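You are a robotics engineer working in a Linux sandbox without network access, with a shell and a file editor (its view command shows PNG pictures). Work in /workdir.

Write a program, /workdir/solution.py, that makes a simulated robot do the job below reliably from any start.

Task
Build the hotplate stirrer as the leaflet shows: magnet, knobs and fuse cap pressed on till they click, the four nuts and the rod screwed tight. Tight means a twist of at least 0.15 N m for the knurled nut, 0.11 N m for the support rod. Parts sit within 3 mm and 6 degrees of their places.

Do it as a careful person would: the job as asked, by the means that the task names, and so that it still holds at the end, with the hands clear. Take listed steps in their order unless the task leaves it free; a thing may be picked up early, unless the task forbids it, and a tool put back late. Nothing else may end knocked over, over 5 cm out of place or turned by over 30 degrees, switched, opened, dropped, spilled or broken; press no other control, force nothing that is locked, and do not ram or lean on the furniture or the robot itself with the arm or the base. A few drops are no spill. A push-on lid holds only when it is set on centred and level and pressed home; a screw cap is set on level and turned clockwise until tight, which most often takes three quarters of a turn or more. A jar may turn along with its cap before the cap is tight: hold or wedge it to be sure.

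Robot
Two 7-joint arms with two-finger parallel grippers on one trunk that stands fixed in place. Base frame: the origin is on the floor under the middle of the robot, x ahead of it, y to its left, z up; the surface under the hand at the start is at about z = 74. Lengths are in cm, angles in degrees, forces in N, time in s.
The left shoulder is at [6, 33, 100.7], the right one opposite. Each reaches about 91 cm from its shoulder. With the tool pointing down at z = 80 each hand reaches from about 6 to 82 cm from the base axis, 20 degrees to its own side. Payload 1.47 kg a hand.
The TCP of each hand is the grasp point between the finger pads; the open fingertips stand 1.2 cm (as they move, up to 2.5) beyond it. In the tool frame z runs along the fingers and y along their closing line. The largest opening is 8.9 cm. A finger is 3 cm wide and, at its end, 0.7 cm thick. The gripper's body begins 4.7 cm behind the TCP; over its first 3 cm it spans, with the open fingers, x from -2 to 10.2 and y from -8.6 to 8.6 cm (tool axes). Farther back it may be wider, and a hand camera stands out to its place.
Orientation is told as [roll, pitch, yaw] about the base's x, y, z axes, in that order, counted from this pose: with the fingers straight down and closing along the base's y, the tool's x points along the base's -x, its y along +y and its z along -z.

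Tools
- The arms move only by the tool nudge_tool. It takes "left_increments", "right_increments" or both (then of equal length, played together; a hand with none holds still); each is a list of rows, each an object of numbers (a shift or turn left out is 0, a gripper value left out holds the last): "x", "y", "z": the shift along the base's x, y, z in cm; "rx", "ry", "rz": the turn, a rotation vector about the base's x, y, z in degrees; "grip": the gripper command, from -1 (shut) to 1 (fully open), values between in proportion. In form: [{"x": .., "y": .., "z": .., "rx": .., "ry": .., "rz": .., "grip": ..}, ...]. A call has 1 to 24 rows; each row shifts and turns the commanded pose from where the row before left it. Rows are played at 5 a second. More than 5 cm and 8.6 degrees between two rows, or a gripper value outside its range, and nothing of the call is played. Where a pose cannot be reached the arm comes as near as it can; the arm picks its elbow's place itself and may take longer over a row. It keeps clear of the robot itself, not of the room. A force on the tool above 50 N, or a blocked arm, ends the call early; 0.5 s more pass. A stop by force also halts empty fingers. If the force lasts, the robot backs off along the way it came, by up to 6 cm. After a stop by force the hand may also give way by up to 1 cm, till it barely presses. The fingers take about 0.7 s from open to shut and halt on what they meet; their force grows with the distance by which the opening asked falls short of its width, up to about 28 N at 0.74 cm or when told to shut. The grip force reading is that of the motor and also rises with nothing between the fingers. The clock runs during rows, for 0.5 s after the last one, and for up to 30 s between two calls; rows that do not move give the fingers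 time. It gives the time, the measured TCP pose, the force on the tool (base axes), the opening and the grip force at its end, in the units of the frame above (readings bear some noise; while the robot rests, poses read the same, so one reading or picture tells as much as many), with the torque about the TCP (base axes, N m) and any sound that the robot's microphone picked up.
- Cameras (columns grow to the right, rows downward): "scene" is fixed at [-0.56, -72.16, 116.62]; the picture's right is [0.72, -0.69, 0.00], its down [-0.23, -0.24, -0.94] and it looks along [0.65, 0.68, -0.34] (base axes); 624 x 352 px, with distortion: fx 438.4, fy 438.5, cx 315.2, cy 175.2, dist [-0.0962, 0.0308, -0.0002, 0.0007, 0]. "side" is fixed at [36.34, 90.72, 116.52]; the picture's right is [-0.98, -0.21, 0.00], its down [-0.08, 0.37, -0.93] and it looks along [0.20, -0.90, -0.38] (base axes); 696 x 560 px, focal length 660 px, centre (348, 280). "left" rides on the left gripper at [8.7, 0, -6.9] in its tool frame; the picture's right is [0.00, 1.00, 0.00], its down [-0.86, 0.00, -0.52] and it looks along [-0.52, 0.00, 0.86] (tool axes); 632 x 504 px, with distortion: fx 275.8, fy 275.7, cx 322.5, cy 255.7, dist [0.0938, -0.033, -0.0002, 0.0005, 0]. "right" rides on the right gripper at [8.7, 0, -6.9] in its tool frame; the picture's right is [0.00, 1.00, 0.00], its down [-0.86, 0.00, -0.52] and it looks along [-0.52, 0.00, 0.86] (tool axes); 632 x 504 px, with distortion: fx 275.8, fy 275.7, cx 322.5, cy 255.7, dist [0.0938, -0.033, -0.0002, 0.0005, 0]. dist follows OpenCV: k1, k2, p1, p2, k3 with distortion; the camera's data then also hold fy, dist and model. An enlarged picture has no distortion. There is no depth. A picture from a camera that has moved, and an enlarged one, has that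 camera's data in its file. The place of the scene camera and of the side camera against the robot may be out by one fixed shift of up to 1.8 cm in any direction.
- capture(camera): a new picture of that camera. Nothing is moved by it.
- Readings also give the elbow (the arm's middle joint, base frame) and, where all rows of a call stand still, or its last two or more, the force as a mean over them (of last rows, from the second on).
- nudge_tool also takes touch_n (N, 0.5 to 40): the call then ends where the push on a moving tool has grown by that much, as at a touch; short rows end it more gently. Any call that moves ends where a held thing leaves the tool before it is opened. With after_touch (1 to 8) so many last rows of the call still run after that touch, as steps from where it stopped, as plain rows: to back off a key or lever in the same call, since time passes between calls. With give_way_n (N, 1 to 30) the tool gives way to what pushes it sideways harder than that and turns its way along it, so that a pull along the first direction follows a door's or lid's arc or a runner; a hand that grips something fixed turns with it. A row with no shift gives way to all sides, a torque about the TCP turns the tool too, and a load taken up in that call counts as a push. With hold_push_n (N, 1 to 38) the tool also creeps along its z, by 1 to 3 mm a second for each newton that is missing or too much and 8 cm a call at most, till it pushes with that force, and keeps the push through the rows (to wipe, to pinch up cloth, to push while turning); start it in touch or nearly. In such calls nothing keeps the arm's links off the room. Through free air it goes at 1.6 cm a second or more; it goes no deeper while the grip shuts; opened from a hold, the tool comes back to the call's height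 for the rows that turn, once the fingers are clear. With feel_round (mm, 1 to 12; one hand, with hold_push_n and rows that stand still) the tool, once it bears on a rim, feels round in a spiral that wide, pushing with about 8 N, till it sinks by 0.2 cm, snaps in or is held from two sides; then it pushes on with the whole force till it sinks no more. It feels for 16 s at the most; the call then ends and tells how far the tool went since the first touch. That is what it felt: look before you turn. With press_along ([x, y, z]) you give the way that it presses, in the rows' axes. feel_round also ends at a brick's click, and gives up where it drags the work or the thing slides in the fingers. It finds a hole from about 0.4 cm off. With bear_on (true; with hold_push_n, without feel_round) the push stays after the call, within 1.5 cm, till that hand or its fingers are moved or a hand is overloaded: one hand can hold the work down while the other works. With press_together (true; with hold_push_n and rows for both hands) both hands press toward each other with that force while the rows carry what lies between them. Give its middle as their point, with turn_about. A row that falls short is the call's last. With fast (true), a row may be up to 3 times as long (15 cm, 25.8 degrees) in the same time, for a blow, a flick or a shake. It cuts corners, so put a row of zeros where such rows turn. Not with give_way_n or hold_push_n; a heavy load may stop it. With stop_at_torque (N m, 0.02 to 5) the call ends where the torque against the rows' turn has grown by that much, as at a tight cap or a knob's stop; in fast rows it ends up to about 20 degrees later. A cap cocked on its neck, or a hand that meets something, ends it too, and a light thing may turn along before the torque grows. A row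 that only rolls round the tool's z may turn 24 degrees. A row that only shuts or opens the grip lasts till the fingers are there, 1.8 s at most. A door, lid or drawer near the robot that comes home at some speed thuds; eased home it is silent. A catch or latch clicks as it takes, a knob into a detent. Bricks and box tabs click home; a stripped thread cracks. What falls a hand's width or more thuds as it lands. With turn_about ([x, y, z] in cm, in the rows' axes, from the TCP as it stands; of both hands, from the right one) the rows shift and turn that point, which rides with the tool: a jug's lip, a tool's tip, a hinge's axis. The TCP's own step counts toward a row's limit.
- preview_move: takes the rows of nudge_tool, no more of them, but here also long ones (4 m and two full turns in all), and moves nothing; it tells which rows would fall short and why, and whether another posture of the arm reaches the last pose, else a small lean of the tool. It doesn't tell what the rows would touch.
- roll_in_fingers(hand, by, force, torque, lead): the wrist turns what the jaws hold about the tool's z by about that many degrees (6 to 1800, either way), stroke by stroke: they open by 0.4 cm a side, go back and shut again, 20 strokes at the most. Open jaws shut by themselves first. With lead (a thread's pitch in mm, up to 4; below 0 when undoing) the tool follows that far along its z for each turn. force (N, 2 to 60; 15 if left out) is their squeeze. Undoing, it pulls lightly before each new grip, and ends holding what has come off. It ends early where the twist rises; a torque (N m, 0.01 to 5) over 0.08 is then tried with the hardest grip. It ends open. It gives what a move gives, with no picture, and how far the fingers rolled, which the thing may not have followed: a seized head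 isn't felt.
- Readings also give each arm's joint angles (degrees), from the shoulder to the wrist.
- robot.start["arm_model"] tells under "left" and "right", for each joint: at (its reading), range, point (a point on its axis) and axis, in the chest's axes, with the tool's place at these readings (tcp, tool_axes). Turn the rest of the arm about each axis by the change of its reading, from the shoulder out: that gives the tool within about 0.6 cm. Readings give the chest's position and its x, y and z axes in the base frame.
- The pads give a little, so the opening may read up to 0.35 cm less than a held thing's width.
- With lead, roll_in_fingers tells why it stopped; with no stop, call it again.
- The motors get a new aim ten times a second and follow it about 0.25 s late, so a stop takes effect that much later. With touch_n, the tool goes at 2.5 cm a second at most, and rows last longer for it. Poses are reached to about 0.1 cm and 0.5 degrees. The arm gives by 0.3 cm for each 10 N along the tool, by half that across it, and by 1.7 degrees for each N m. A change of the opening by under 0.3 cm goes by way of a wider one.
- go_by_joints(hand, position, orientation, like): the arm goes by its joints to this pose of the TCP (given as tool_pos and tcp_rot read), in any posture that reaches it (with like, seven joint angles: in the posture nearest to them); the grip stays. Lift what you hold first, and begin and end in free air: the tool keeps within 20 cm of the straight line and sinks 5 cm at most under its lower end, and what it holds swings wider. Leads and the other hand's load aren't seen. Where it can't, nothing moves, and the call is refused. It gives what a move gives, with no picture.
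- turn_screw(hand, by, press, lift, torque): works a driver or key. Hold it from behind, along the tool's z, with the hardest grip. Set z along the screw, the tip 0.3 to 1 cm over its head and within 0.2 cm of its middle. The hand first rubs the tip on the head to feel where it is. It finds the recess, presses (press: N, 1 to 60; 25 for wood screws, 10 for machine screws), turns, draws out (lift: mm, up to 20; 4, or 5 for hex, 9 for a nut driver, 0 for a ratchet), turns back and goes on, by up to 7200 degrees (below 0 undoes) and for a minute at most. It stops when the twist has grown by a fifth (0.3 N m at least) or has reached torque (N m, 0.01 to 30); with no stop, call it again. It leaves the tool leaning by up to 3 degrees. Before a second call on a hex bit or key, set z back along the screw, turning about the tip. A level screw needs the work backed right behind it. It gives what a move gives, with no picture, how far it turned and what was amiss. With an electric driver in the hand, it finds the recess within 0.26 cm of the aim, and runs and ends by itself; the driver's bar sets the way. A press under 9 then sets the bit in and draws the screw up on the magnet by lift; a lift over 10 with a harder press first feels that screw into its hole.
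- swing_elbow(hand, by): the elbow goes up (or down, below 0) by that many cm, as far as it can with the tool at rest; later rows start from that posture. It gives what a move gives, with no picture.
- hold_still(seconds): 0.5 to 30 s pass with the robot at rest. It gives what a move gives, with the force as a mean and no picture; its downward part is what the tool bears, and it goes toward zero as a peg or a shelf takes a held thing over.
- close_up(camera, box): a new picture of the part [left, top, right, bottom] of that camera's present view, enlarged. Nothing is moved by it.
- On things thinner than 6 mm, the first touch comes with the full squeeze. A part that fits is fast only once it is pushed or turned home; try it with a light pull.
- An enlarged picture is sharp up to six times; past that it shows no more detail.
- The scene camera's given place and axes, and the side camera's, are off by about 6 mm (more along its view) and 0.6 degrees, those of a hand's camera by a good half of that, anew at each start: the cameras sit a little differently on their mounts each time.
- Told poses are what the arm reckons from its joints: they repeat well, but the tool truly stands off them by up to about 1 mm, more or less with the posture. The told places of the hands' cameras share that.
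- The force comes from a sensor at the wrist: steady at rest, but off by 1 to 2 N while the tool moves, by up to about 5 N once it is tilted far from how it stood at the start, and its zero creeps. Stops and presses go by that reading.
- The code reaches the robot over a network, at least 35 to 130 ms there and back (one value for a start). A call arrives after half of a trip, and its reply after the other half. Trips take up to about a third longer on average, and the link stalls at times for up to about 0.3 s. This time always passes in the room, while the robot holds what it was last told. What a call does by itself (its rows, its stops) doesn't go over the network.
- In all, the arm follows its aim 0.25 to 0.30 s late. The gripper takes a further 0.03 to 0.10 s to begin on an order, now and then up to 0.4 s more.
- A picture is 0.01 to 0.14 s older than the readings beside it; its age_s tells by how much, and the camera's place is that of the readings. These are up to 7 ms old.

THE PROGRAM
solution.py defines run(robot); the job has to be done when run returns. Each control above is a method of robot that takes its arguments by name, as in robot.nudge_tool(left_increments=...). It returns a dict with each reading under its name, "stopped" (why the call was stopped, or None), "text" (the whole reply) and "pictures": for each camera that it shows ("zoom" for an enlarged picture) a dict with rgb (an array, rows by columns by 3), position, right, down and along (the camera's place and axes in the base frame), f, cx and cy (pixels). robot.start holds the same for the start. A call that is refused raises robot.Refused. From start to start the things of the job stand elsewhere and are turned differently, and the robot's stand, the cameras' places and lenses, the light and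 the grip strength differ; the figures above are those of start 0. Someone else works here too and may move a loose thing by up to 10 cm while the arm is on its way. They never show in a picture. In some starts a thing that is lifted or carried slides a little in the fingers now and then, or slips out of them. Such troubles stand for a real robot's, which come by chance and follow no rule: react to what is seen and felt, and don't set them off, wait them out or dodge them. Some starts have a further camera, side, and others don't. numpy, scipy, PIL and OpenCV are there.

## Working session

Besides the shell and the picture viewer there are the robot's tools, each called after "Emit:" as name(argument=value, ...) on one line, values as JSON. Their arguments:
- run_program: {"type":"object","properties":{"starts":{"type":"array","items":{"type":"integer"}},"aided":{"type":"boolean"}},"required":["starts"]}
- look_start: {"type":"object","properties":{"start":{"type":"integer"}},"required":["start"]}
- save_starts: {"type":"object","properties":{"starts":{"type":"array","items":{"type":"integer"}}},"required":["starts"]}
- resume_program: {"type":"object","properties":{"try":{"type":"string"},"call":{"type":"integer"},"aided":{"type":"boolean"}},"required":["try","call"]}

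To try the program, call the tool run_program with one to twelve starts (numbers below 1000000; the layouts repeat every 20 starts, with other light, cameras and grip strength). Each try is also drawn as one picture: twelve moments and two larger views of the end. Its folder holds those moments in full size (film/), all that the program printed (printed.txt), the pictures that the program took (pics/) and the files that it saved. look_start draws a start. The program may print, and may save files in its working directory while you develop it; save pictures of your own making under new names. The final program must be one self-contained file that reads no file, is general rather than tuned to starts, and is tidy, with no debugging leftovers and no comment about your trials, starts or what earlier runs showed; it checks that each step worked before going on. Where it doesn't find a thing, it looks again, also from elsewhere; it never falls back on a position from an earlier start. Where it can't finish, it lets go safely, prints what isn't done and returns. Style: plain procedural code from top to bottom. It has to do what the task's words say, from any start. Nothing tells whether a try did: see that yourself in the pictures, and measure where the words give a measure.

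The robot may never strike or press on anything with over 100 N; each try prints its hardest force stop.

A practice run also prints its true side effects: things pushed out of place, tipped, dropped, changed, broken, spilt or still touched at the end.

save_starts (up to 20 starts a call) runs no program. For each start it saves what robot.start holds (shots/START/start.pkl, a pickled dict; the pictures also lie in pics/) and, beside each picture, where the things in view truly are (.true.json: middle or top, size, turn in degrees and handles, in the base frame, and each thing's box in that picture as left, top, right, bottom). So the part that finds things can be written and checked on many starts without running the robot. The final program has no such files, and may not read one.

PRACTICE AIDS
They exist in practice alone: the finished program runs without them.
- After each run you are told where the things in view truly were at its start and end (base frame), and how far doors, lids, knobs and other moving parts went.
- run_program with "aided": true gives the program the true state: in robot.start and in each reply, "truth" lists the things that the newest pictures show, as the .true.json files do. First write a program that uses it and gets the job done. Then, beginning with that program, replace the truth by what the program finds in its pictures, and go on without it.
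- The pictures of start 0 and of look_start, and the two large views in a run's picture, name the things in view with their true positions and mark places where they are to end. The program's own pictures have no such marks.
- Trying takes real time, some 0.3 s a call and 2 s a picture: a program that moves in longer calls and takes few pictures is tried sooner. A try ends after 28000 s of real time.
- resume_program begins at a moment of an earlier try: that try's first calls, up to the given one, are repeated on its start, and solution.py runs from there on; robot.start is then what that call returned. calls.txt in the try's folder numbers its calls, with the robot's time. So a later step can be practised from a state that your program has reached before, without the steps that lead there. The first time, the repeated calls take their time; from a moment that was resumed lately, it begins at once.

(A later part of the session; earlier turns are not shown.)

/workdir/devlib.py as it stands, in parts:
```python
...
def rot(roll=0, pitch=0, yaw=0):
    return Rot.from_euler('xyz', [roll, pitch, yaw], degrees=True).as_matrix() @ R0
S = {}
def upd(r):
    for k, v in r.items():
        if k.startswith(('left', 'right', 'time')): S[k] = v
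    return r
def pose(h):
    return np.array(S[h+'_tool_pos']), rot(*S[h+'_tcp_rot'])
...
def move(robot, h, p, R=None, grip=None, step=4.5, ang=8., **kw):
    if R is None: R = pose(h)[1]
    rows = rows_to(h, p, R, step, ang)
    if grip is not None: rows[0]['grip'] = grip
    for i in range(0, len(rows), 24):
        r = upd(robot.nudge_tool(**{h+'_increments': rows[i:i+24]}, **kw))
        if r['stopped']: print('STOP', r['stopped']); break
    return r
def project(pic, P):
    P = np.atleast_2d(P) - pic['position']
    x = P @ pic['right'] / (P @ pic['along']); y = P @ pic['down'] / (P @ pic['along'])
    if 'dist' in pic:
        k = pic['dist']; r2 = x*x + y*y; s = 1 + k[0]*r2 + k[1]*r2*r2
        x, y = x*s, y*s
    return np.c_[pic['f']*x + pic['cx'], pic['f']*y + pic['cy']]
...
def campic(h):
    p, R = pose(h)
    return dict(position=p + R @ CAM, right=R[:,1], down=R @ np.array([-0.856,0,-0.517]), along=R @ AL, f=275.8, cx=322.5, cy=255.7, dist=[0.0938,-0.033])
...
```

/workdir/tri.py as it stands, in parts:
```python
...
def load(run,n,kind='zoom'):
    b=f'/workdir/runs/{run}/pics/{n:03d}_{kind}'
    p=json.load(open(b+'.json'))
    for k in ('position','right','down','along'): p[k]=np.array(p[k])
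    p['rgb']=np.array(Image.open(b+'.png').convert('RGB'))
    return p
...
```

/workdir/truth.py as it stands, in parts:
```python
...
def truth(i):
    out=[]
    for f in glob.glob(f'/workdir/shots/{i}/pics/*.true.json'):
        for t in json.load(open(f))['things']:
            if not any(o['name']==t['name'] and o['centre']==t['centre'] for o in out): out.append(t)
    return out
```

```bash
cd /workdir; cat kin.py; cat tri.py; cat mont.py; cat truth.py; sed -n '/^def run/,$p' solution.py
```

```text
import numpy as np, pickle
from scipy.spatial.transform import Rotation as Rot
from devlib import rot
s=pickle.load(open('/workdir/shots/0/start.pkl','rb'))
def rod(a,t):
    K=np.array([[0,-a[2],a[1]],[a[2],0,-a[0]],[-a[1],a[0],0]]); return np.eye(3)+np.sin(t)*K+(1-np.cos(t))*K@K
def fk(h,q):
    m=s['arm_model'][h]; R=np.eye(3); t=np.array([0,0,100.7]); P=[];A=[]
    for p,a,d in zip(np.array(m['point']),np.array(m['axis']),np.radians(np.array(q)-m['at'])):
        P.append(R@p+t); A.append(R@a); r=rod(a/np.linalg.norm(a),d); t=t+R@(p-r@p); R=R@r
    return R@m['tcp']+t, R@np.array(m['tool_axes']).T, np.array(P), np.array(A)
if __name__=='__main__':
    np.set_printoptions(precision=1,suppress=True)
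    for q in ([81.8, -100.7, -120.6, 137.8, -63.1, 2.5, -147.5],[81.9, -81.3, -118.8, 142.5, -61.9, 2.5, -137.4],[0,0,0,0,0,0,0]):
        p,R,P,A=fk('left',q); print(p,R[:,2]); print(P[2:]); 
    p,R,P,A=fk('left',[0]*7); print(P,A,R); p,R,P,A=fk('right',[0]*7); print(p,P,A,R)
def ik(h,p,R,q0,up=1.0,n=150):
    q=np.array(q0,float); lim=np.array(s['arm_model'][h]['range'])
    for i in range(n):
        pp,RR,P,A=fk(h,q)
        e=np.r_[(p-pp)/30,Rot.from_matrix(R@RR.T).as_rotvec()]
        J=np.r_[np.cross(A,pp-P).T/30,A.T]
        Ji=J.T@np.linalg.inv(J@J.T+1e-4*np.eye(6))
        g=np.zeros(7); g[:3]=np.cross(A[:3],P[3]-P[:3])[:,2]/30*up
        dq=Ji@e+(np.eye(7)-Ji@J)@g*0.2*(i<n-20)
        q=np.clip(q+np.degrees(dq)*min(1,0.2/np.abs(dq).max()),lim[:,0],lim[:,1])
    return q,np.abs(e).max()
def side(th,hd):
    h=np.array([np.cos(np.radians(hd)),np.sin(np.radians(hd)),0]); t=np.radians(th)
    z=h*np.cos(t)-np.array([0,0,np.sin(t)]); x=np.array([h[1],-h[0],0])
    return np.c_[x,np.cross(z,x),z],h
def allik(h,p,R,n=72):
    """closed form over the wrist-offset angle q7"""
    out=[]; sg=-1 if h=='left' else 1
    S=np.array([6,33*-sg,100.7]); lim=np.array(s['arm_model'][h]['range'])
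    L1=np.hypot(5.25,29.3); L2=np.hypot(7.75,34.25)
    Rz=lambda t:rod(np.array([0,0,sg]),t); Ry=lambda t:rod(np.array([0,1.,0]),t)
    Z=np.diag([-1.,-1,1]); 
    for q7 in np.radians(np.linspace(-174,174,n)):
        R6=R@Z.T@Rz(q7).T
        W=p-R6@np.array([-7.6,0,24.7]); a6=R6[:,1]; d=np.linalg.norm(W-S)
        if d>L1+L2-1e-3 or d<10: continue
        g=np.arccos((d*d-L1*L1-L2*L2)/(2*L1*L2)); q4=g+np.arctan2(5.25,29.3)+np.arctan2(7.75,34.25)
        v=Ry(q4).T@np.array([5.25,0,29.3])+[-7.75,0,34.25]
        u=(W-S)/d; c=v[2]/d
        t=a6-u*(a6@u); k=-c*(a6@u)/np.linalg.norm(t); t/=np.linalg.norm(t); m=1-c*c-k*k
        if m<0: continue
        for sgn in (1,-1):
            a5=c*u+k*t+sgn*np.sqrt(m)*np.cross(u,t)
            x4=((W-S)-v[2]*a5)/v[0]; R4=np.c_[x4,np.cross(a5,x4),a5]
            R3=R4@Ry(q4).T; e=Rot.from_matrix(R3).as_euler('ZYZ')
            M=R4.T@R6; q5=np.arctan2(-M[0,1],M[1,1]); q6=np.arctan2(-M[2,0],M[2,2])
            for ee in (e,np.array([e[0]+np.pi,-e[1],e[2]+np.pi])):
                q=np.degrees([sg*ee[0],ee[1],sg*ee[2],q4,sg*q5,q6,q7]); q=(q+180)%360-180
                if ((q>lim[:,0])&(q<lim[:,1])).all(): out.append(q)
    return out
import json, numpy as np
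from PIL import Image
def load(run,n,kind='zoom'):
    b=f'/workdir/runs/{run}/pics/{n:03d}_{kind}'
    p=json.load(open(b+'.json'))
    for k in ('position','right','down','along'): p[k]=np.array(p[k])
    p['rgb']=np.array(Image.open(b+'.png').convert('RGB'))
    return p
def ray(p,u,v,flip=True):
    if flip: h,w=p['rgb'].shape[:2]; u,v=w-1-u,h-1-v
    d=p['along']+p['right']*(u-p['cx'])/p['f']+p['down']*(v-p['cy'])/p['f']
    return p['position'],d/np.linalg.norm(d)
def tri(rays):
    A=sum(np.eye(3)-np.outer(d,d) for c,d in rays); b=sum((np.eye(3)-np.outer(d,d))@c for c,d in rays)
    X=np.linalg.solve(A,b)
    return X,max(np.linalg.norm(np.cross(X-c,d)) for c,d in rays)
def onz(r,z):
    c,d=r; return c+d*(z-c[2])/d[2]
import sys,glob,os
from PIL import Image, ImageDraw
def mont(fs,out='tmp/m.png',cols=3,scale=1.0,rot=True):
    w,h=int(632*scale),int(504*scale)
    W=Image.new('RGB',(w*min(cols,len(fs)),h*((len(fs)+cols-1)//cols)))
    for i,f in enumerate(fs):
        m=Image.open(f).convert('RGB')
        if rot: m=m.rotate(180)
        s=min(w/m.width,h/m.height); m=m.resize((int(m.width*s),int(m.height*s)),Image.LANCZOS)
        ImageDraw.Draw(m).text((3,3),os.path.basename(f),fill='yellow')
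        W.paste(m,((i%cols)*w,(i//cols)*h))
    W.save(out)
if __name__=='__main__':
    a=sys.argv[1:]; kw={}
    while '=' in a[0]:
        k,v=a.pop(0).split('='); kw[k]=v if k=='out' else eval(v)
    mont(a,**kw)
import json,glob,pickle
def truth(i):
    out=[]
    for f in glob.glob(f'/workdir/shots/{i}/pics/*.true.json'):
        for t in json.load(open(f))['things']:
            if not any(o['name']==t['name'] and o['centre']==t['centre'] for o in out): out.append(t)
    return out
def run(robot):
    upd(robot.start); tr=robot.start['truth']; rng=np.random.default_rng(int(abs(S['left_tool_pos'][0])*100))
    pickle.dump(tr,open('truth.pkl','wb'))
    full=[0,0,632,504]; nuts=[]
    get=lambda n:[t for t in tr if t['name']==n]
    both(robot,[40,22,104],rot(),[40,-25,104],rot())
    for h in('left','right'):
        nuts+=gold(snap(robot,h,'over1',box=full)); snap(robot,h,'fingers',box=[130,270,510,504])
    both(robot,[60,22,104],rot(),[60,-25,104],rot())
    for h in('left','right'): nuts+=gold(snap(robot,h,'over2',box=full))
    N=[]
    for p in nuts:
        if all(np.linalg.norm(p-q)>2.5 for q in N) and np.linalg.norm(p-get('circuit board')[0]['centre'])>7: N.append(p)
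    print(np.round(N,1)); H=np.array(get('hotplate housing')[0]['centre'])
    h='left'
    for n,rad,d,g in (('heater plate',8,24,0),('heat shield',8,24,-.6),('fuse',2.5,17,-.5),('white top plate',9,33,0)):
        lookat(robot,h,n,get(n)[0]['centre'],rad,d,0,g)
    f=get('fuse')[0]; a=np.radians(f['yaw']+90); rod=np.array(f['centre'])+[-2.3+7.6*np.sin(a),-7.6,0]
    lookat(robot,h,'rodtop',[rod[0],rod[1],94],4,17,0,-.3); snap(robot,h,'rod',[rod[0],rod[1],83],10)
    cap=get('fuse cap')
    if cap and cap[0]['centre'][1]>5: lookat(robot,h,'fuse cap',cap[0]['centre'],3.2,17,0 if abs(cap[0]['centre'][1]-rod[1])>9 or cap[0]['centre'][0]<rod[0] else 90,-.1)
    for yaw in (0,90): lookat(robot,h,'housing',H,13,33,yaw,1)
    move(robot,h,[38,32,106],rot())
    h='right'
    for yaw in (-90,0): lookat(robot,h,'housing',H,13,33 if yaw else 27,yaw,1)
    items=[(t['name'],t['centre']) for t in tr if t['name'] in('stirrer motor','circuit board','control panel','ceramic spacer','ring magnet','red knob','blue knob') or t['name']=='fuse cap' and t['centre'][1]<=5]+[('nut',p) for p in N[:5]]
    while items:
        items.sort(key=lambda it:np.linalg.norm(np.array(it[1])[:2]-pose(h)[0][:2])); n,P=items.pop(0)
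        big=n in('circuit board','control panel')
        lookat(robot,h,n,P,9 if big else 4.2 if n in('stirrer motor','ring magnet') else 3.2,25 if big else 18.5,0 if P[1]>-5 else rng.uniform(-50,10),0.1)
    print('time',time.time()-T0,S['time_s'])
```

```bash
cd /workdir; python3 -c "
import pickle
L=pickle.load(open('runs/008_start0/log.pkl','rb'))
for i,l in enumerate(L): print(i,l['tag'],l['hand'],l['pos'],l['rot'],l['width'])
for t in pickle.load(open('runs/008_start0/truth.pkl','rb')): print(t)
"; ls runs/008_start0/pics | head -20; cat runs/008_start0/pics/001_zoom.json; sed -n '/^def both/,/^def run/p' solution.py
```

```text
0 over1 left [39.98, 22.05, 103.98] [-0.1, 0.2, 0.1] 8.88
1 fingers left [39.98, 22.05, 103.98] [-0.1, 0.2, 0.1] 8.88
2 over1 right [39.98, -25.0, 103.92] [0.0, 0.1, 0.0] 8.88
3 fingers right [39.98, -25.0, 103.92] [0.0, 0.1, 0.0] 8.88
4 over2 left [59.98, 21.87, 104.02] [0.0, -0.3, 0.0] 8.88
5 over2 right [59.98, -25.03, 104.1] [0.0, 0.0, 0.1] 8.88
6 heater plate left [59.48, 38.63, 90.55] [0.0, 0.1, -0.2] 4.39
7 heat shield left [42.44, 39.2, 90.35] [0.0, 0.2, 0.1] 1.79
8 fuse left [49.93, 25.97, 83.79] [0.0, 0.1, 0.1] 2.21
9 white top plate left [53.88, 21.36, 98.69] [0.0, 0.1, 0.1] 4.39
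10 rodtop left [47.22, 18.54, 101.64] [0.0, -0.1, 0.1] 3.13
11 rod left [47.22, 18.54, 101.64] [0.0, -0.1, 0.1] 3.13
12 fuse cap left [49.76, 29.67, 83.24] [0.0, 0.2, 0.0] 4.0
13 housing left [47.56, 2.08, 100.08] [0.0, 0.0, 0.1] 8.83
14 housing left [55.84, -6.29, 100.09] [0.0, 0.1, 90.1] 8.83
15 housing right [53.37, 8.74, 100.5] [6.5, 4.5, -89.8] 8.88
16 housing right [50.61, 1.99, 94.84] [0.1, -0.2, -0.1] 8.88
17 ceramic spacer right [37.18, 8.04, 83.86] [0.1, 0.1, 0.3] 4.88
18 red knob right [36.19, -5.8, 83.72] [0.1, -0.2, -45.1] 4.88
19 nut right [36.24, -13.85, 83.83] [-0.2, 0.0, -48.6] 4.88
20 ceramic spacer right [42.66, -18.9, 84.49] [-0.3, 0.3, -29.7] 4.88
21 ceramic spacer right [43.32, -24.38, 84.45] [0.0, 0.2, -1.2] 4.88
22 nut right [47.52, -22.96, 83.84] [-0.2, -0.1, -29.2] 4.88
23 blue knob right [39.36, -29.25, 84.39] [0.0, 0.2, 1.5] 4.88
24 nut right [43.39, -35.53, 83.82] [-0.2, 0.1, -24.3] 4.88
25 ceramic spacer right [50.98, -41.37, 84.47] [0.2, 0.1, -30.0] 4.88
26 circuit board right [54.31, -34.72, 91.78] [0.1, 0.3, 2.6] 4.88
27 control panel right [65.62, -30.29, 90.59] [-0.3, 0.4, -41.5] 4.88
28 stirrer motor right [69.77, -18.67, 85.56] [0.0, -0.5, -41.5] 4.88
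29 ring magnet right [58.37, -19.36, 84.04] [0.3, 0.0, -42.9] 4.88
30 nut right [60.71, -10.12, 83.73] [0.1, 0.1, -2.7] 4.88
{'name': 'hotplate housing', 'centre': [55.9, 2.0, 78.7], 'size': [15.6, 25.7, 9.4], 'yaw': -90.0, 'tilt': 0, 'foot_top_z': [74.0, 83.3]}
{'name': 'stirrer motor', 'centre': [70.4, -19.1, 76.6], 'size': [4.4, 4.4, 4.1], 'yaw': -58.0, 'tilt': 0, 'foot_top_z': [74.6, 78.7]}
{'name': 'circuit board', 'centre': [58.5, -34.5, 77.3], 'size': [13.0, 5.6, 3.8], 'yaw': -92.0, 'tilt': 0, 'foot_top_z': [75.4, 79.2]}
{'name': 'control panel', 'centre': [68.8, -33.1, 76.1], 'size': [15.2, 7.6, 1.4], 'yaw': -86.0, 'tilt': 0, 'foot_top_z': [75.4, 76.8]}
{'name': 'fuse', 'centre': [50.0, 26.1, 76.2], 'size': [0.6, 0.6, 3.2], 'yaw': -93.0, 'tilt': 0, 'foot_top_z': [74.6, 77.8]}
{'name': 'heat shield', 'centre': [46.2, 39.3, 76.7], 'size': [13.2, 13.2, 1.0], 'yaw': -93.0, 'tilt': 0, 'foot_top_z': [76.2, 77.2]}
{'name': 'ceramic spacer', 'centre': [38.1, 8.0, 75.0], 'size': [1.6, 1.6, 2.0], 'yaw': 150.0, 'tilt': 0, 'foot_top_z': [74.0, 76.0]}
{'name': 'ceramic spacer', 'centre': [51.7, -41.8, 75.6], 'size': [1.6, 1.6, 2.0], 'yaw': 55.0, 'tilt': 0, 'foot_top_z': [74.6, 76.6]}
{'name': 'ceramic spacer', 'centre': [44.2, -24.5, 75.6], 'size': [1.6, 1.6, 2.0], 'yaw': 11.0, 'tilt': 0, 'foot_top_z': [74.6, 76.6]}
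{'name': 'ceramic spacer', 'centre': [43.4, -19.2, 75.6], 'size': [1.6, 1.6, 2.0], 'yaw': 102.0, 'tilt': 0, 'foot_top_z': [74.6, 76.6]}
{'name': 'heater plate', 'centre': [63.2, 38.4, 76.9], 'size': [12.6, 12.6, 1.5], 'yaw': -93.0, 'tilt': 0, 'foot_top_z': [76.2, 77.7]}
{'name': 'white top plate', 'centre': [62.2, 21.4, 77.4], 'size': [13.6, 13.6, 2.4], 'yaw': -93.0, 'tilt': 0, 'foot_top_z': [76.2, 78.6]}
{'name': 'ring magnet', 'centre': [59.1, -19.9, 75.1], 'size': [4.8, 4.8, 1.0], 'yaw': 150.0, 'tilt': 0, 'foot_top_z': [74.6, 75.6]}
{'name': 'red knob', 'centre': [36.9, -6.4, 74.9], 'size': [3.0, 3.0, 1.8], 'yaw': 82.0, 'tilt': 0, 'foot_top_z': [74.0, 75.8]}
{'name': 'blue knob', 'centre': [40.2, -29.3, 75.5], 'size': [3.0, 3.0, 1.8], 'yaw': 4.0, 'tilt': 0, 'foot_top_z': [74.6, 76.4]}
{'name': 'fuse cap', 'centre': [49.8, 29.8, 75.6], 'size': [2.1, 2.1, 2.1], 'yaw': 34.0, 'tilt': 0, 'foot_top_z': [74.6, 76.7]}
000_left.json
000_left.png
000_right.json
000_right.png
000_scene.json
000_scene.png
000_side.json
000_side.png
002_zoom.json
002_zoom.png
003_zoom.json
003_zoom.png
004_zoom.json
004_zoom.png
005_zoom.json
005_zoom.png
007_zoom.json
007_zoom.png
008_zoom.json
008_zoom.png
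def both(robot,pl,Rl,pr,Rr,gl=1,gr=1):
    n=max(len(rows_to('left',pl,Rl)),len(rows_to('right',pr,Rr)))
    def rr(h,p,R,g):
        rows=rows_to(h,p,R); k=len(rows)/n
        return [dict({a:b*k for a,b in rows[0].items()},grip=g) for _ in range(n)]
    upd(robot.nudge_tool(left_increments=rr('left',pl,Rl,gl),right_increments=rr('right',pr,Rr,gr)))
def gold(z):
    hsv=cv2.cvtColor(z['rgb'],cv2.COLOR_RGB2HSV)
    m=((hsv[...,0]>14)&(hsv[...,0]<28)&(hsv[...,1]>135)&(hsv[...,2]>50)).astype(np.uint8)
    m=cv2.morphologyEx(m,cv2.MORPH_CLOSE,np.ones((3,3)))
    n,l,st,ce=cv2.connectedComponentsWithStats(m); out=[]
    for s,c in zip(st[1:],ce[1:]):
        d=z['along']+z['right']*(c[0]-z['cx'])/z['f']+z['down']*(c[1]-z['cy'])/z['f']
        t=(74.9-z['position'][2])/d[2]; P=z['position']+t*d
        a=s[4]*(t/z['f'])**2*np.linalg.norm(d)**-1
        if 1.3<a<6 and 20<P[0]<92 and -50<P[1]<20: out.append(P)
    return out
def lookat(robot,h,tag,P,rad,dist,yaw,grip):
    sh=np.array([6,33 if h=='left' else -33,100.7]); P=np.array(P,float)
    az=np.arctan2(*(P-sh)[1::-1]); ax=np.array([np.sin(az),-np.cos(az),0])
    for t in range(0,60,8):
        R=Rot.from_rotvec(ax*t,degrees=True).as_matrix()@rot(0,0,yaw if t<10 else np.degrees(az))
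        p=viewpose(P,R,dist); W=p-24.7*R[:,2]-sh
        a=W@R[:,2]; r=np.sqrt(W@W-a*a)
        if np.hypot(a,r-7.6)<62: break
    p0=pose(h)[0]; top=max(p[2],p0[2],88 if h=='right' else 101)
    if top-p0[2]>2: move(robot,h,[p0[0],p0[1],top],grip=grip)
    if top-p[2]>7: move(robot,h,[p[0],p[1],top],R,grip=grip)
    move(robot,h,p,R,grip=grip)
    snap(robot,h,tag,P,rad)
def run(robot):cat: runs/008_start0/pics/001_zoom.json: No such file or directory
```

View /workdir/start0/pics/000_side.png

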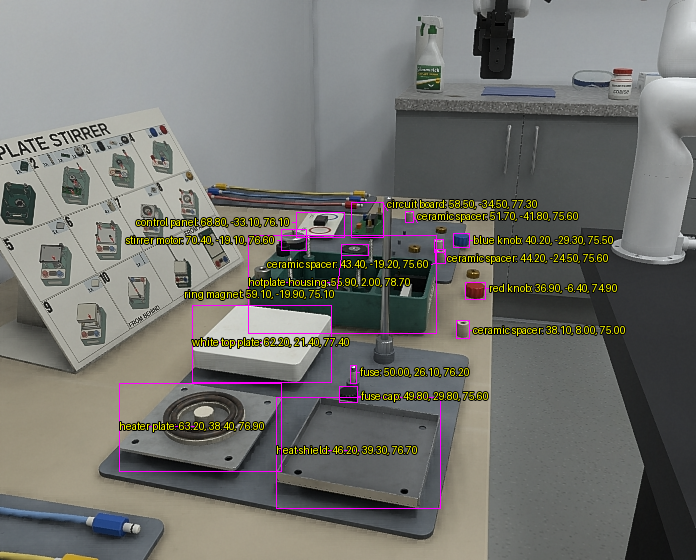

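```bash
cd /workdir; cat > ds.py <<'EOF'
import pickle, glob, json, numpy as np, os
from PIL import Image
from devlib import rot
STARTS=[0,1,2,4,7,8,10,11,13,14,15,16]
def loadpic(f):
    p=json.load(open(f[:-4]+'.json'))
    for k in ('position','right','down','along'): p[k]=np.array(p[k])
    p['rgb']=np.array(Image.open(f).convert('RGB')); p['file']=f
    return p
def files(s):
    d=f'/workdir/runs/008_start{s}'
    L=pickle.load(open(d+'/log.pkl','rb')); fs=sorted(glob.glob(d+'/pics/*_zoom.png'))
    assert len(L)==len(fs),(s,len(L),len(fs))
    return list(zip(L,fs))
def get(s,tag=None):
    out=[]
    for l,f in files(s):
        if tag is None or l['tag'] in (tag if isinstance(tag,(tuple,list)) else [tag]):
            p=loadpic(f); p.update(l); p['R']=rot(*l['rot']); p['start']=s; out.append(p)
    return out
def truth(s): return pickle.load(open(f'/workdir/runs/008_start{s}/truth.pkl','rb'))
def sheet(ims,out='tmp/m.png',cols=3,scale=1.0,flip=True,labels=None):
    from PIL import ImageDraw
    h,w=[int(v*scale) for v in ims[0].shape[:2]]
    W=Image.new('RGB',(w*min(cols,len(ims)),h*((len(ims)+cols-1)//cols)))
    for i,a in enumerate(ims):
        m=Image.fromarray(a)
        if flip: m=m.rotate(180)
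        k=min(w/m.width,h/m.height); m=m.resize((int(m.width*k),int(m.height*k)),Image.LANCZOS)
        if labels: ImageDraw.Draw(m).text((3,3),str(labels[i]),fill='yellow')
        W.paste(m,((i%cols)*w,(i//cols)*h))
    W.save(out)
EOF
python3 -c "
from ds import *
for s in STARTS: print(s,len(files(s)))
ims=[];lab=[]
for s in [0,1,13]:
    P=get(s,('over1','over2'))
    ims+=[p['rgb'] for p in P]; lab+=[(s,p['tag'],p['hand']) for p in P]
sheet(ims,cols=4,scale=0.78,labels=lab)
print({k:v for k,v in P[0].items() if k!='rgb'})
"
```

```text
0 31
1 31
2 31
4 31
7 31
8 31
10 31
11 30
13 31
14 31
15 31
16 31
{'position': array([ 31.32,  22.02, 110.78]), 'right': array([8.e-04, 1.e+00, 1.e-04]), 'down': array([ 8.558e-01, -7.000e-04,  5.173e-01]), 'along': array([ 5.173e-01, -3.000e-04, -8.558e-01]), 'f': 290.2, 'cx': 323.2, 'cy': 255.4, 'age_s': 0.038, 'file': '/workdir/runs/008_start13/pics/002_zoom.png', 'tag': 'over1', 'hand': 'left', 'pos': [39.99, 21.97, 103.97], 'rot': [-0.1, 0.0, 0.0], 'width': 8.88, 'q': [49.0, -26.7, -25.3, 127.8, -11.3, 76.8, -151.3], 'P': None, 'R': array([[-1.        ,  0.        ,  0.        ],
       [ 0.        ,  0.99999848, -0.00174533],
       [ 0.        , -0.00174533, -0.99999848]]), 'start': 13}
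```

View /workdir/tmp/m.png

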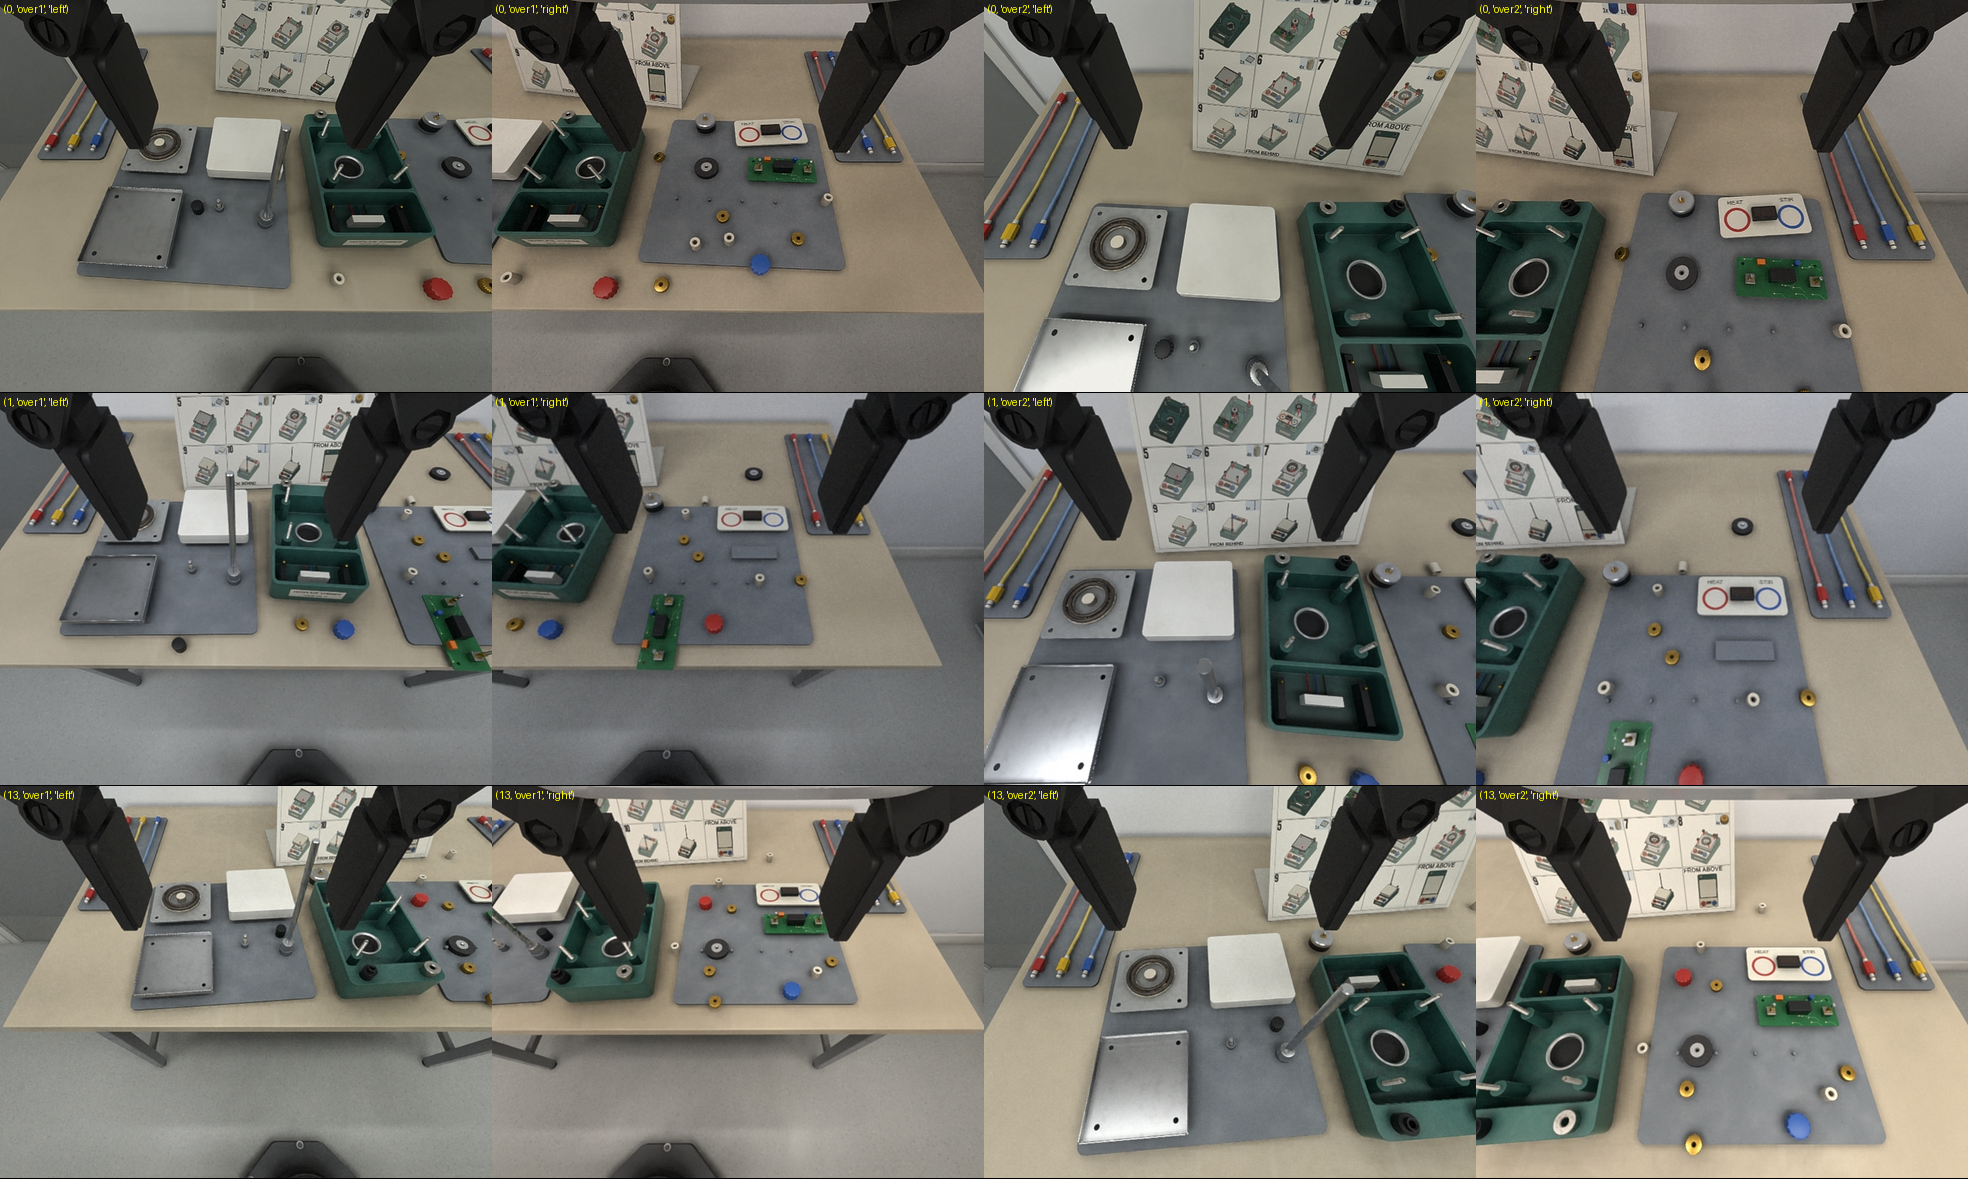

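```bash
cd /workdir; python3 -c "
from ds import *
P=get(7)[6:]
sheet([p['rgb'] for p in P],cols=5,scale=0.62,labels=[p['tag'] for p in P])
"
```

```text
(no output)
```

View /workdir/tmp/m.png

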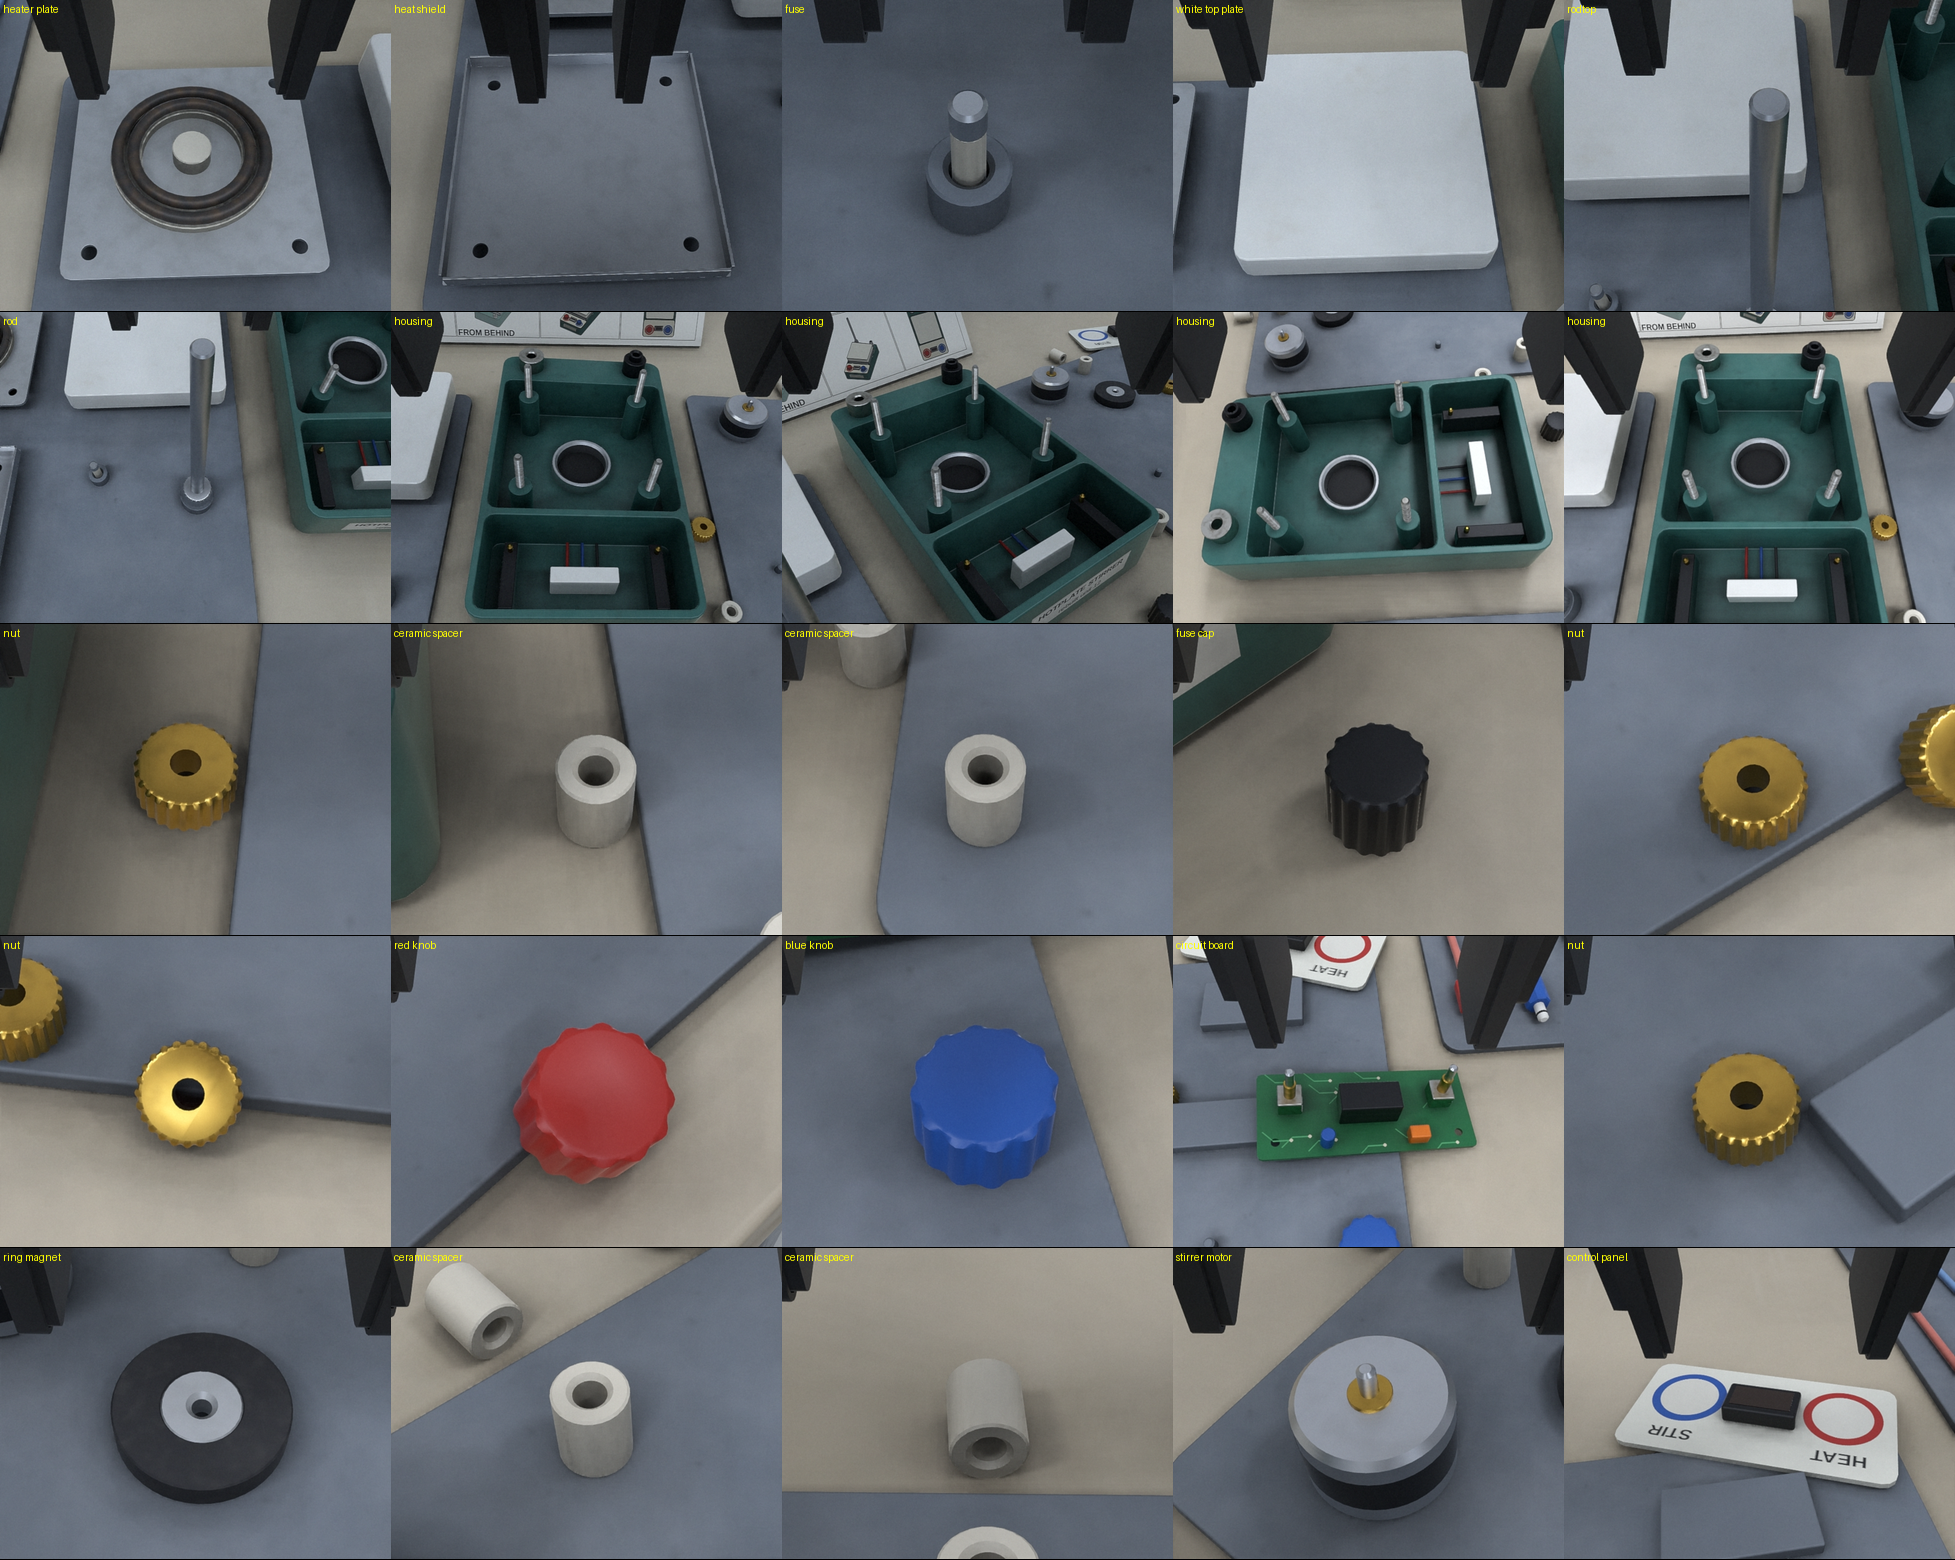

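```bash
cd /workdir; cat > protolib.py <<'EOF'
LOG=[]
def G(w): return float(np.clip(w/4.44-1,-1,1))
def tipl(w): return float(np.interp(w,[0,1.79,3.56,5.29,7.08,8.88],[2.5,2.54,2.45,2.24,1.83,1.23]))
def brief(tag,h,r):
    ex=[l[:150] for l in r['text'].split('\n') if not l.startswith(('left','right','time','chest','stopped'))]
    print(tag,r.get('time_s'),r[h+'_tool_pos'],r[h+'_tcp_rot'],'F',r.get(h+'_mean force',r[h+'_ft_force']),'w',r[h+'_width'],(r['stopped'] or '')[:70],ex)
def nud(robot,h,rows,**kw): return upd(robot.nudge_tool(**{h+'_increments':rows},**kw))
def snap(robot,h,tag,P=None,rad=3,box=None):
    z=robot.close_up(camera=h,box=box) if box else None
    if z is None:
        c=campic(h); u=project(c,P)[0]; s=min(250,max(42,275.8*rad/((np.array(P)-c['position'])@c['along'])))
        u=np.clip(u,[s*1.254,s],[632-s*1.254,504-s]); z=robot.close_up(camera=h,box=[u[0]-s*1.254+.01,u[1]-s+.01,u[0]+s*1.254-.01,u[1]+s-.01])
    LOG.append(dict(tag=tag,hand=h,pos=S[h+'_tool_pos'],rot=S[h+'_tcp_rot'],width=S[h+'_width'],truth=z.get('truth')))
    pickle.dump(LOG,open('log.pkl','wb'))
    return z.get('truth',[])
def tp(T,*names): print('   T',[(t['name'][-7:],t['centre'],t['yaw'],t['tilt']) for t in T if t['name'] in names])
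def settle(robot,h,p,R):
    for k in range(3):
        p0,Ra=pose(h)
        if np.linalg.norm(p0-p)<.06 and np.degrees(Rot.from_matrix(R@Ra.T).magnitude())<.5: break
        move(robot,h,p,R)
def travel(robot,h,p,R,top,grip=None):
    p0=pose(h)[0]
    if top-p0[2]>1: move(robot,h,[p0[0],p0[1],top])
    move(robot,h,[p[0],p[1],max(top,p[2])],R,grip=grip); move(robot,h,p,R)
def pick(robot,h,xy,tipz,w,yaw,top=93):
    R=rot(0,0,yaw); p=np.array([xy[0],xy[1],tipz+tipl(w)])
    travel(robot,h,p+[0,0,2],R,top,G(w+1.6)); move(robot,h,p,R); settle(robot,h,p,R)
    r=nud(robot,h,[dict(grip=-1)]); brief('grip',h,r)
    return pose(h)[0]
def insert(robot,h,tag,xy,z,yaw,depth,push=8,top=93,feel=True,rad=3):
    R=rot(0,0,yaw); p=np.array([xy[0],xy[1],z+.8])
    travel(robot,h,p,R,top); settle(robot,h,p,R)
    T=snap(robot,h,'hover '+tag,p-[0,0,3.6],rad); tp(T,tag)
    n=int(np.ceil((depth+1.3)/.25)); r=nud(robot,h,[dict(z=-(depth+1.3)/min(n,24))]*min(n,24),touch_n=4); brief('touch',h,r)
    if feel and pose(h)[0][2]>z-.25:
        r=nud(robot,h,[{}]*3,hold_push_n=push,feel_round=4); brief('feel',h,r)
    else:
        r=nud(robot,h,[{}]*5,hold_push_n=push); brief('push',h,r)
    T=snap(robot,h,'in '+tag,pose(h)[0]-[0,0,3],rad); tp(T,tag)
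def release(robot,h,tag,up=5,rad=3,more=1.2):
    p=pose(h)[0]; r=nud(robot,h,[dict(grip=G(S[h+'_width']+more))]); r2=move(robot,h,p+[0,0,up]); brief('rel',h,r2)
    T=snap(robot,h,'after '+tag,p-[0,0,3],rad); tp(T,tag,'hotplate housing'); return T
def press(robot,h,tag,xy,z,f=35):
    move(robot,h,[xy[0],xy[1],z+2.5+1],grip=-1); nud(robot,h,[dict(grip=-1)])
    r=nud(robot,h,[dict(z=-.15)]*16,touch_n=4); brief('ptouch',h,r)
    for ff in (12,20,28,f):
        r=nud(robot,h,[{}]*4,hold_push_n=ff); brief('press%d'%ff,h,r)
    p=pose(h)[0]; move(robot,h,p+[0,0,5],grip=0); tp(snap(robot,h,'pressed '+tag,p-[0,0,3],3),tag)
H0=np.array([55.9,2.0])
EOF
cat devlib.py protolib.py > solution.py; cat >> solution.py <<'EOF'
def run(robot):
    upd(robot.start)
    h='left'
    pick(robot,h,(50.0,26.1),76.7,.6,0,top=100)
    move(robot,h,[50,26.1,86]); snap(robot,h,'held fuse',pose(h)[0]-[0,0,3],3)
    move(robot,h,[57,26.1,92]); move(robot,h,[62,5,92],rot(0,0,-30))
    insert(robot,h,'fuse',H0+[11.5,-5],82+2.1+2.53,-30,2.0,push=4,top=90)
    release(robot,h,'fuse')
    move(robot,h,[58,5,104]);move(robot,h,[45,35,106],rot())
    h='right'
    pick(robot,h,(58.5,-34.3),76.1,1.9,-92)
    move(robot,h,[58.5,-34.3,86]); snap(robot,h,'held board',pose(h)[0]-[0,0,3],8)
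    insert(robot,h,'circuit board',H0+[-9.0,0],78.3+.7+2.53,-90,1.0,rad=8)
    release(robot,h,'circuit board',rad=8)
    pick(robot,h,(70.4,-19.1),76.3,4.4,0)
    insert(robot,h,'stirrer motor',H0+[2.15,0],76.2+1.7+2.35,0,1.8,rad=4)
    release(robot,h,'stirrer motor',rad=4)
EOF
```

```text
(no output)
```

Emit:
run_program(starts=[0], aided=true)

```text
start 0: the program ran to its end; ended at 96 s after 65 calls; force stops 0; side effects: none; picture: runs/009_start0/film.png
truly, at the start (base frame, cm): hotplate housing middle [55.9, 2.0, 78.7], turned -90.0 degrees; stirrer motor middle [70.4, -19.1, 76.6], turned -58.0 degrees; circuit board middle [58.5, -34.5, 77.3], turned -92.0 degrees; control panel middle [68.8, -33.1, 76.1], turned -86.0 degrees; fuse middle [50.0, 26.1, 76.2], turned -93.0 degrees; heat shield middle [46.2, 39.3, 76.7], turned -93.0 degrees; ceramic spacer middle [38.1, 8.0, 75.0], turned 150.0 degrees; ceramic spacer middle [51.7, -41.8, 75.6], turned 55.0 degrees; ceramic spacer middle [44.2, -24.5, 75.6], turned 11.0 degrees; ceramic spacer middle [43.4, -19.2, 75.6], turned 102.0 degrees; heater plate middle [63.2, 38.4, 76.9], turned -93.0 degrees; white top plate middle [62.2, 21.4, 77.4], turned -93.0 degrees; ring magnet middle [59.1, -19.9, 75.1], turned 150.0 degrees; red knob middle [36.9, -6.4, 74.9], turned 82.0 degrees; blue knob middle [40.2, -29.3, 75.5], turned 4.0 degrees; fuse cap middle [49.8, 29.8, 75.6], turned 34.0 degrees
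truly, at the end (base frame, cm): hotplate housing middle [55.9, 2.0, 78.7], turned -90.0 degrees; stirrer motor middle [58.1, 2.1, 77.5], turned -56.0 degrees; circuit board middle [46.9, 2.0, 79.5], turned -90.0 degrees; control panel middle [68.8, -33.1, 76.1], turned -86.0 degrees; fuse middle [67.3, -3.0, 81.4], turned -125.0 degrees; heat shield middle [46.2, 39.3, 76.7], turned -93.0 degrees; ceramic spacer middle [38.1, 8.0, 75.0], turned 150.0 degrees; ceramic spacer middle [51.7, -41.8, 75.6], turned 55.0 degrees; ceramic spacer middle [44.2, -24.5, 75.6], turned 11.0 degrees; ceramic spacer middle [43.4, -19.2, 75.6], turned 102.0 degrees; heater plate middle [63.2, 38.4, 76.9], turned -93.0 degrees; white top plate middle [62.2, 21.4, 77.4], turned -93.0 degrees; ring magnet middle [59.1, -19.9, 75.1], turned 150.0 degrees; red knob middle [36.9, -6.4, 74.9], turned 82.0 degrees; blue knob middle [40.2, -29.3, 75.5], turned 4.0 degrees; fuse cap middle [49.8, 29.8, 75.6], turned 34.0 degrees
grip 7.4 [50.0, 26.02, 79.25] [0.0, -0.1, 0.0] F [0.19, -0.18, -0.14] w 0.64  []
   T [('fuse', [67.3, -3.0, 84.5], -124.0, 1)]
touch 20.3 [67.38, -2.95, 84.49] [-0.1, -0.2, -30.1] F [0.3, -0.1, 0.5] w 0.64 stopped in row 14 (left hand): the force on the tool changed by as muc []
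push 21.9 [67.38, -2.96, 84.49] [-0.1, -0.3, -30.0] F [-0.75, 0.54, 3.25] w 0.64  []
   T [('fuse', [67.3, -3.0, 81.5], -124.0, 1)]
rel 24.4 [67.42, -2.93, 89.15] [-0.2, -0.1, -30.1] F [0.4, -0.2, -0.6] w 1.79  []
   T [('housing', [55.9, 2.0, 78.7], -90.0, 0), ('fuse', [67.3, -3.0, 81.4], -125.0, 0)]
grip 38.8 [58.43, -34.28, 78.68] [0.0, -0.1, -92.0] F [0.02, -0.07, 0.02] w 1.79  []
   T [('t board', [46.8, 1.7, 81.0], -90.0, 0)]
touch 48.7 [46.95, 1.96, 81.65] [0.1, -0.1, -90.0] F [0.1, -0.6, 0.5] w 1.79 stopped in row 6 (right hand): the force on the tool changed by as muc []
feel 54.4 [46.86, 2.3, 80.88] [0.0, -0.1, -89.7] F [-0.13, -0.59, 6.28] w 1.79 stopped in row 3 (right hand): it sank and bears again, or is held fro ['the right tool went since the first touch: [-0.09, 0.33, -0.79]']
   T [('t board', [46.9, 2.0, 79.5], -90.0, 0)]
rel 56.4 [46.93, 2.25, 85.87] [0.1, 0.0, -89.7] F [0.1, -0.3, -0.1] w 2.99  []
   T [('housing', [55.9, 2.0, 78.7], -90.0, 0), ('t board', [46.9, 2.0, 79.5], -90.0, 0)]
grip 68.3 [70.34, -19.11, 78.64] [-0.2, -0.2, 0.1] F [0.09, -0.02, 0.05] w 4.32  []
   T [('r motor', [58.1, 2.1, 79.1], -57.0, 0)]
touch 74.9 [58.05, 2.03, 80.24] [0.2, -0.2, 0.2] F [0.1, -0.1, -1.9] w 4.32 stopped in row 5 (right hand): the force on the tool changed by as muc []
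feel 92.5 [57.96, 2.11, 79.45] [-0.5, -1.2, 0.8] F [0.2, -0.62, 5.86] w 4.32  ['the right tool went since the first touch: [-0.11, 0.08, 0.0]']
   T [('r motor', [58.1, 2.1, 77.5], -56.0, 1)]
rel 95.9 [57.69, 2.51, 83.87] [-0.6, -0.8, 1.1] F [-0.1, -0.3, -0.2] w 5.57  []
   T [('housing', [55.9, 2.0, 78.7], -90.0, 0), ('r motor', [58.1, 2.1, 77.5], -56.0, 0)]
```

```bash
cd /workdir; tail -2 runs/009_start0/calls.txt | cut -c1-200; python3 mont.py cols=4 scale=0.7 runs/009_start0/pics/*zoom.png
cat devlib.py protolib.py > solution.py; cat >> solution.py <<'EOF'
def run(robot):
    upd(robot.start); upd(robot.hold_still(seconds=.5))
    h='right'
    pick(robot,h,(59.1,-19.9),74.75,4.8,0)
    insert(robot,h,'ring magnet',H0+[2.15,0],79.55+.15+2.3,0,1.0,rad=4,feel=False)
    for f in (12,16,20,25): brief('push%d'%f,h,nud(robot,h,[{}]*4,hold_push_n=f))
    release(robot,h,'ring magnet',rad=4)
    pick(robot,h,(68.8,-33.1),75.85,2.4,-86)
    move(robot,h,[68.8,-33.1,86]); snap(robot,h,'held panel',pose(h)[0]-[0,0,3],9)
    insert(robot,h,'control panel',H0+[-9.0,0],81.4+.45+2.53,-90,1.8,rad=9,feel=False)
    release(robot,h,'control panel',rad=9)
    move(robot,h,[45,-25,95],rot())
    h='left'
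    pick(robot,h,(49.8,29.8),75.2,2.1,90,top=100)
    move(robot,h,[49.8,29.8,90]); move(robot,h,[57,26.1,92],rot(0,0,30)); move(robot,h,[62,5,92],rot(0,0,-30))
    insert(robot,h,'fuse cap',H0+[11.5,-5],83+.6+2.53,-30,2.0,top=90,feel=False)
    for f in (12,16,20,25): brief('push%d'%f,h,nud(robot,h,[{}]*4,hold_push_n=f))
    release(robot,h,'fuse cap')
    move(robot,h,[58,5,104]);move(robot,h,[45,35,106],rot())
EOF
```

```text
64 95.9 s nudge_tool
65 95.9 s close_up
```

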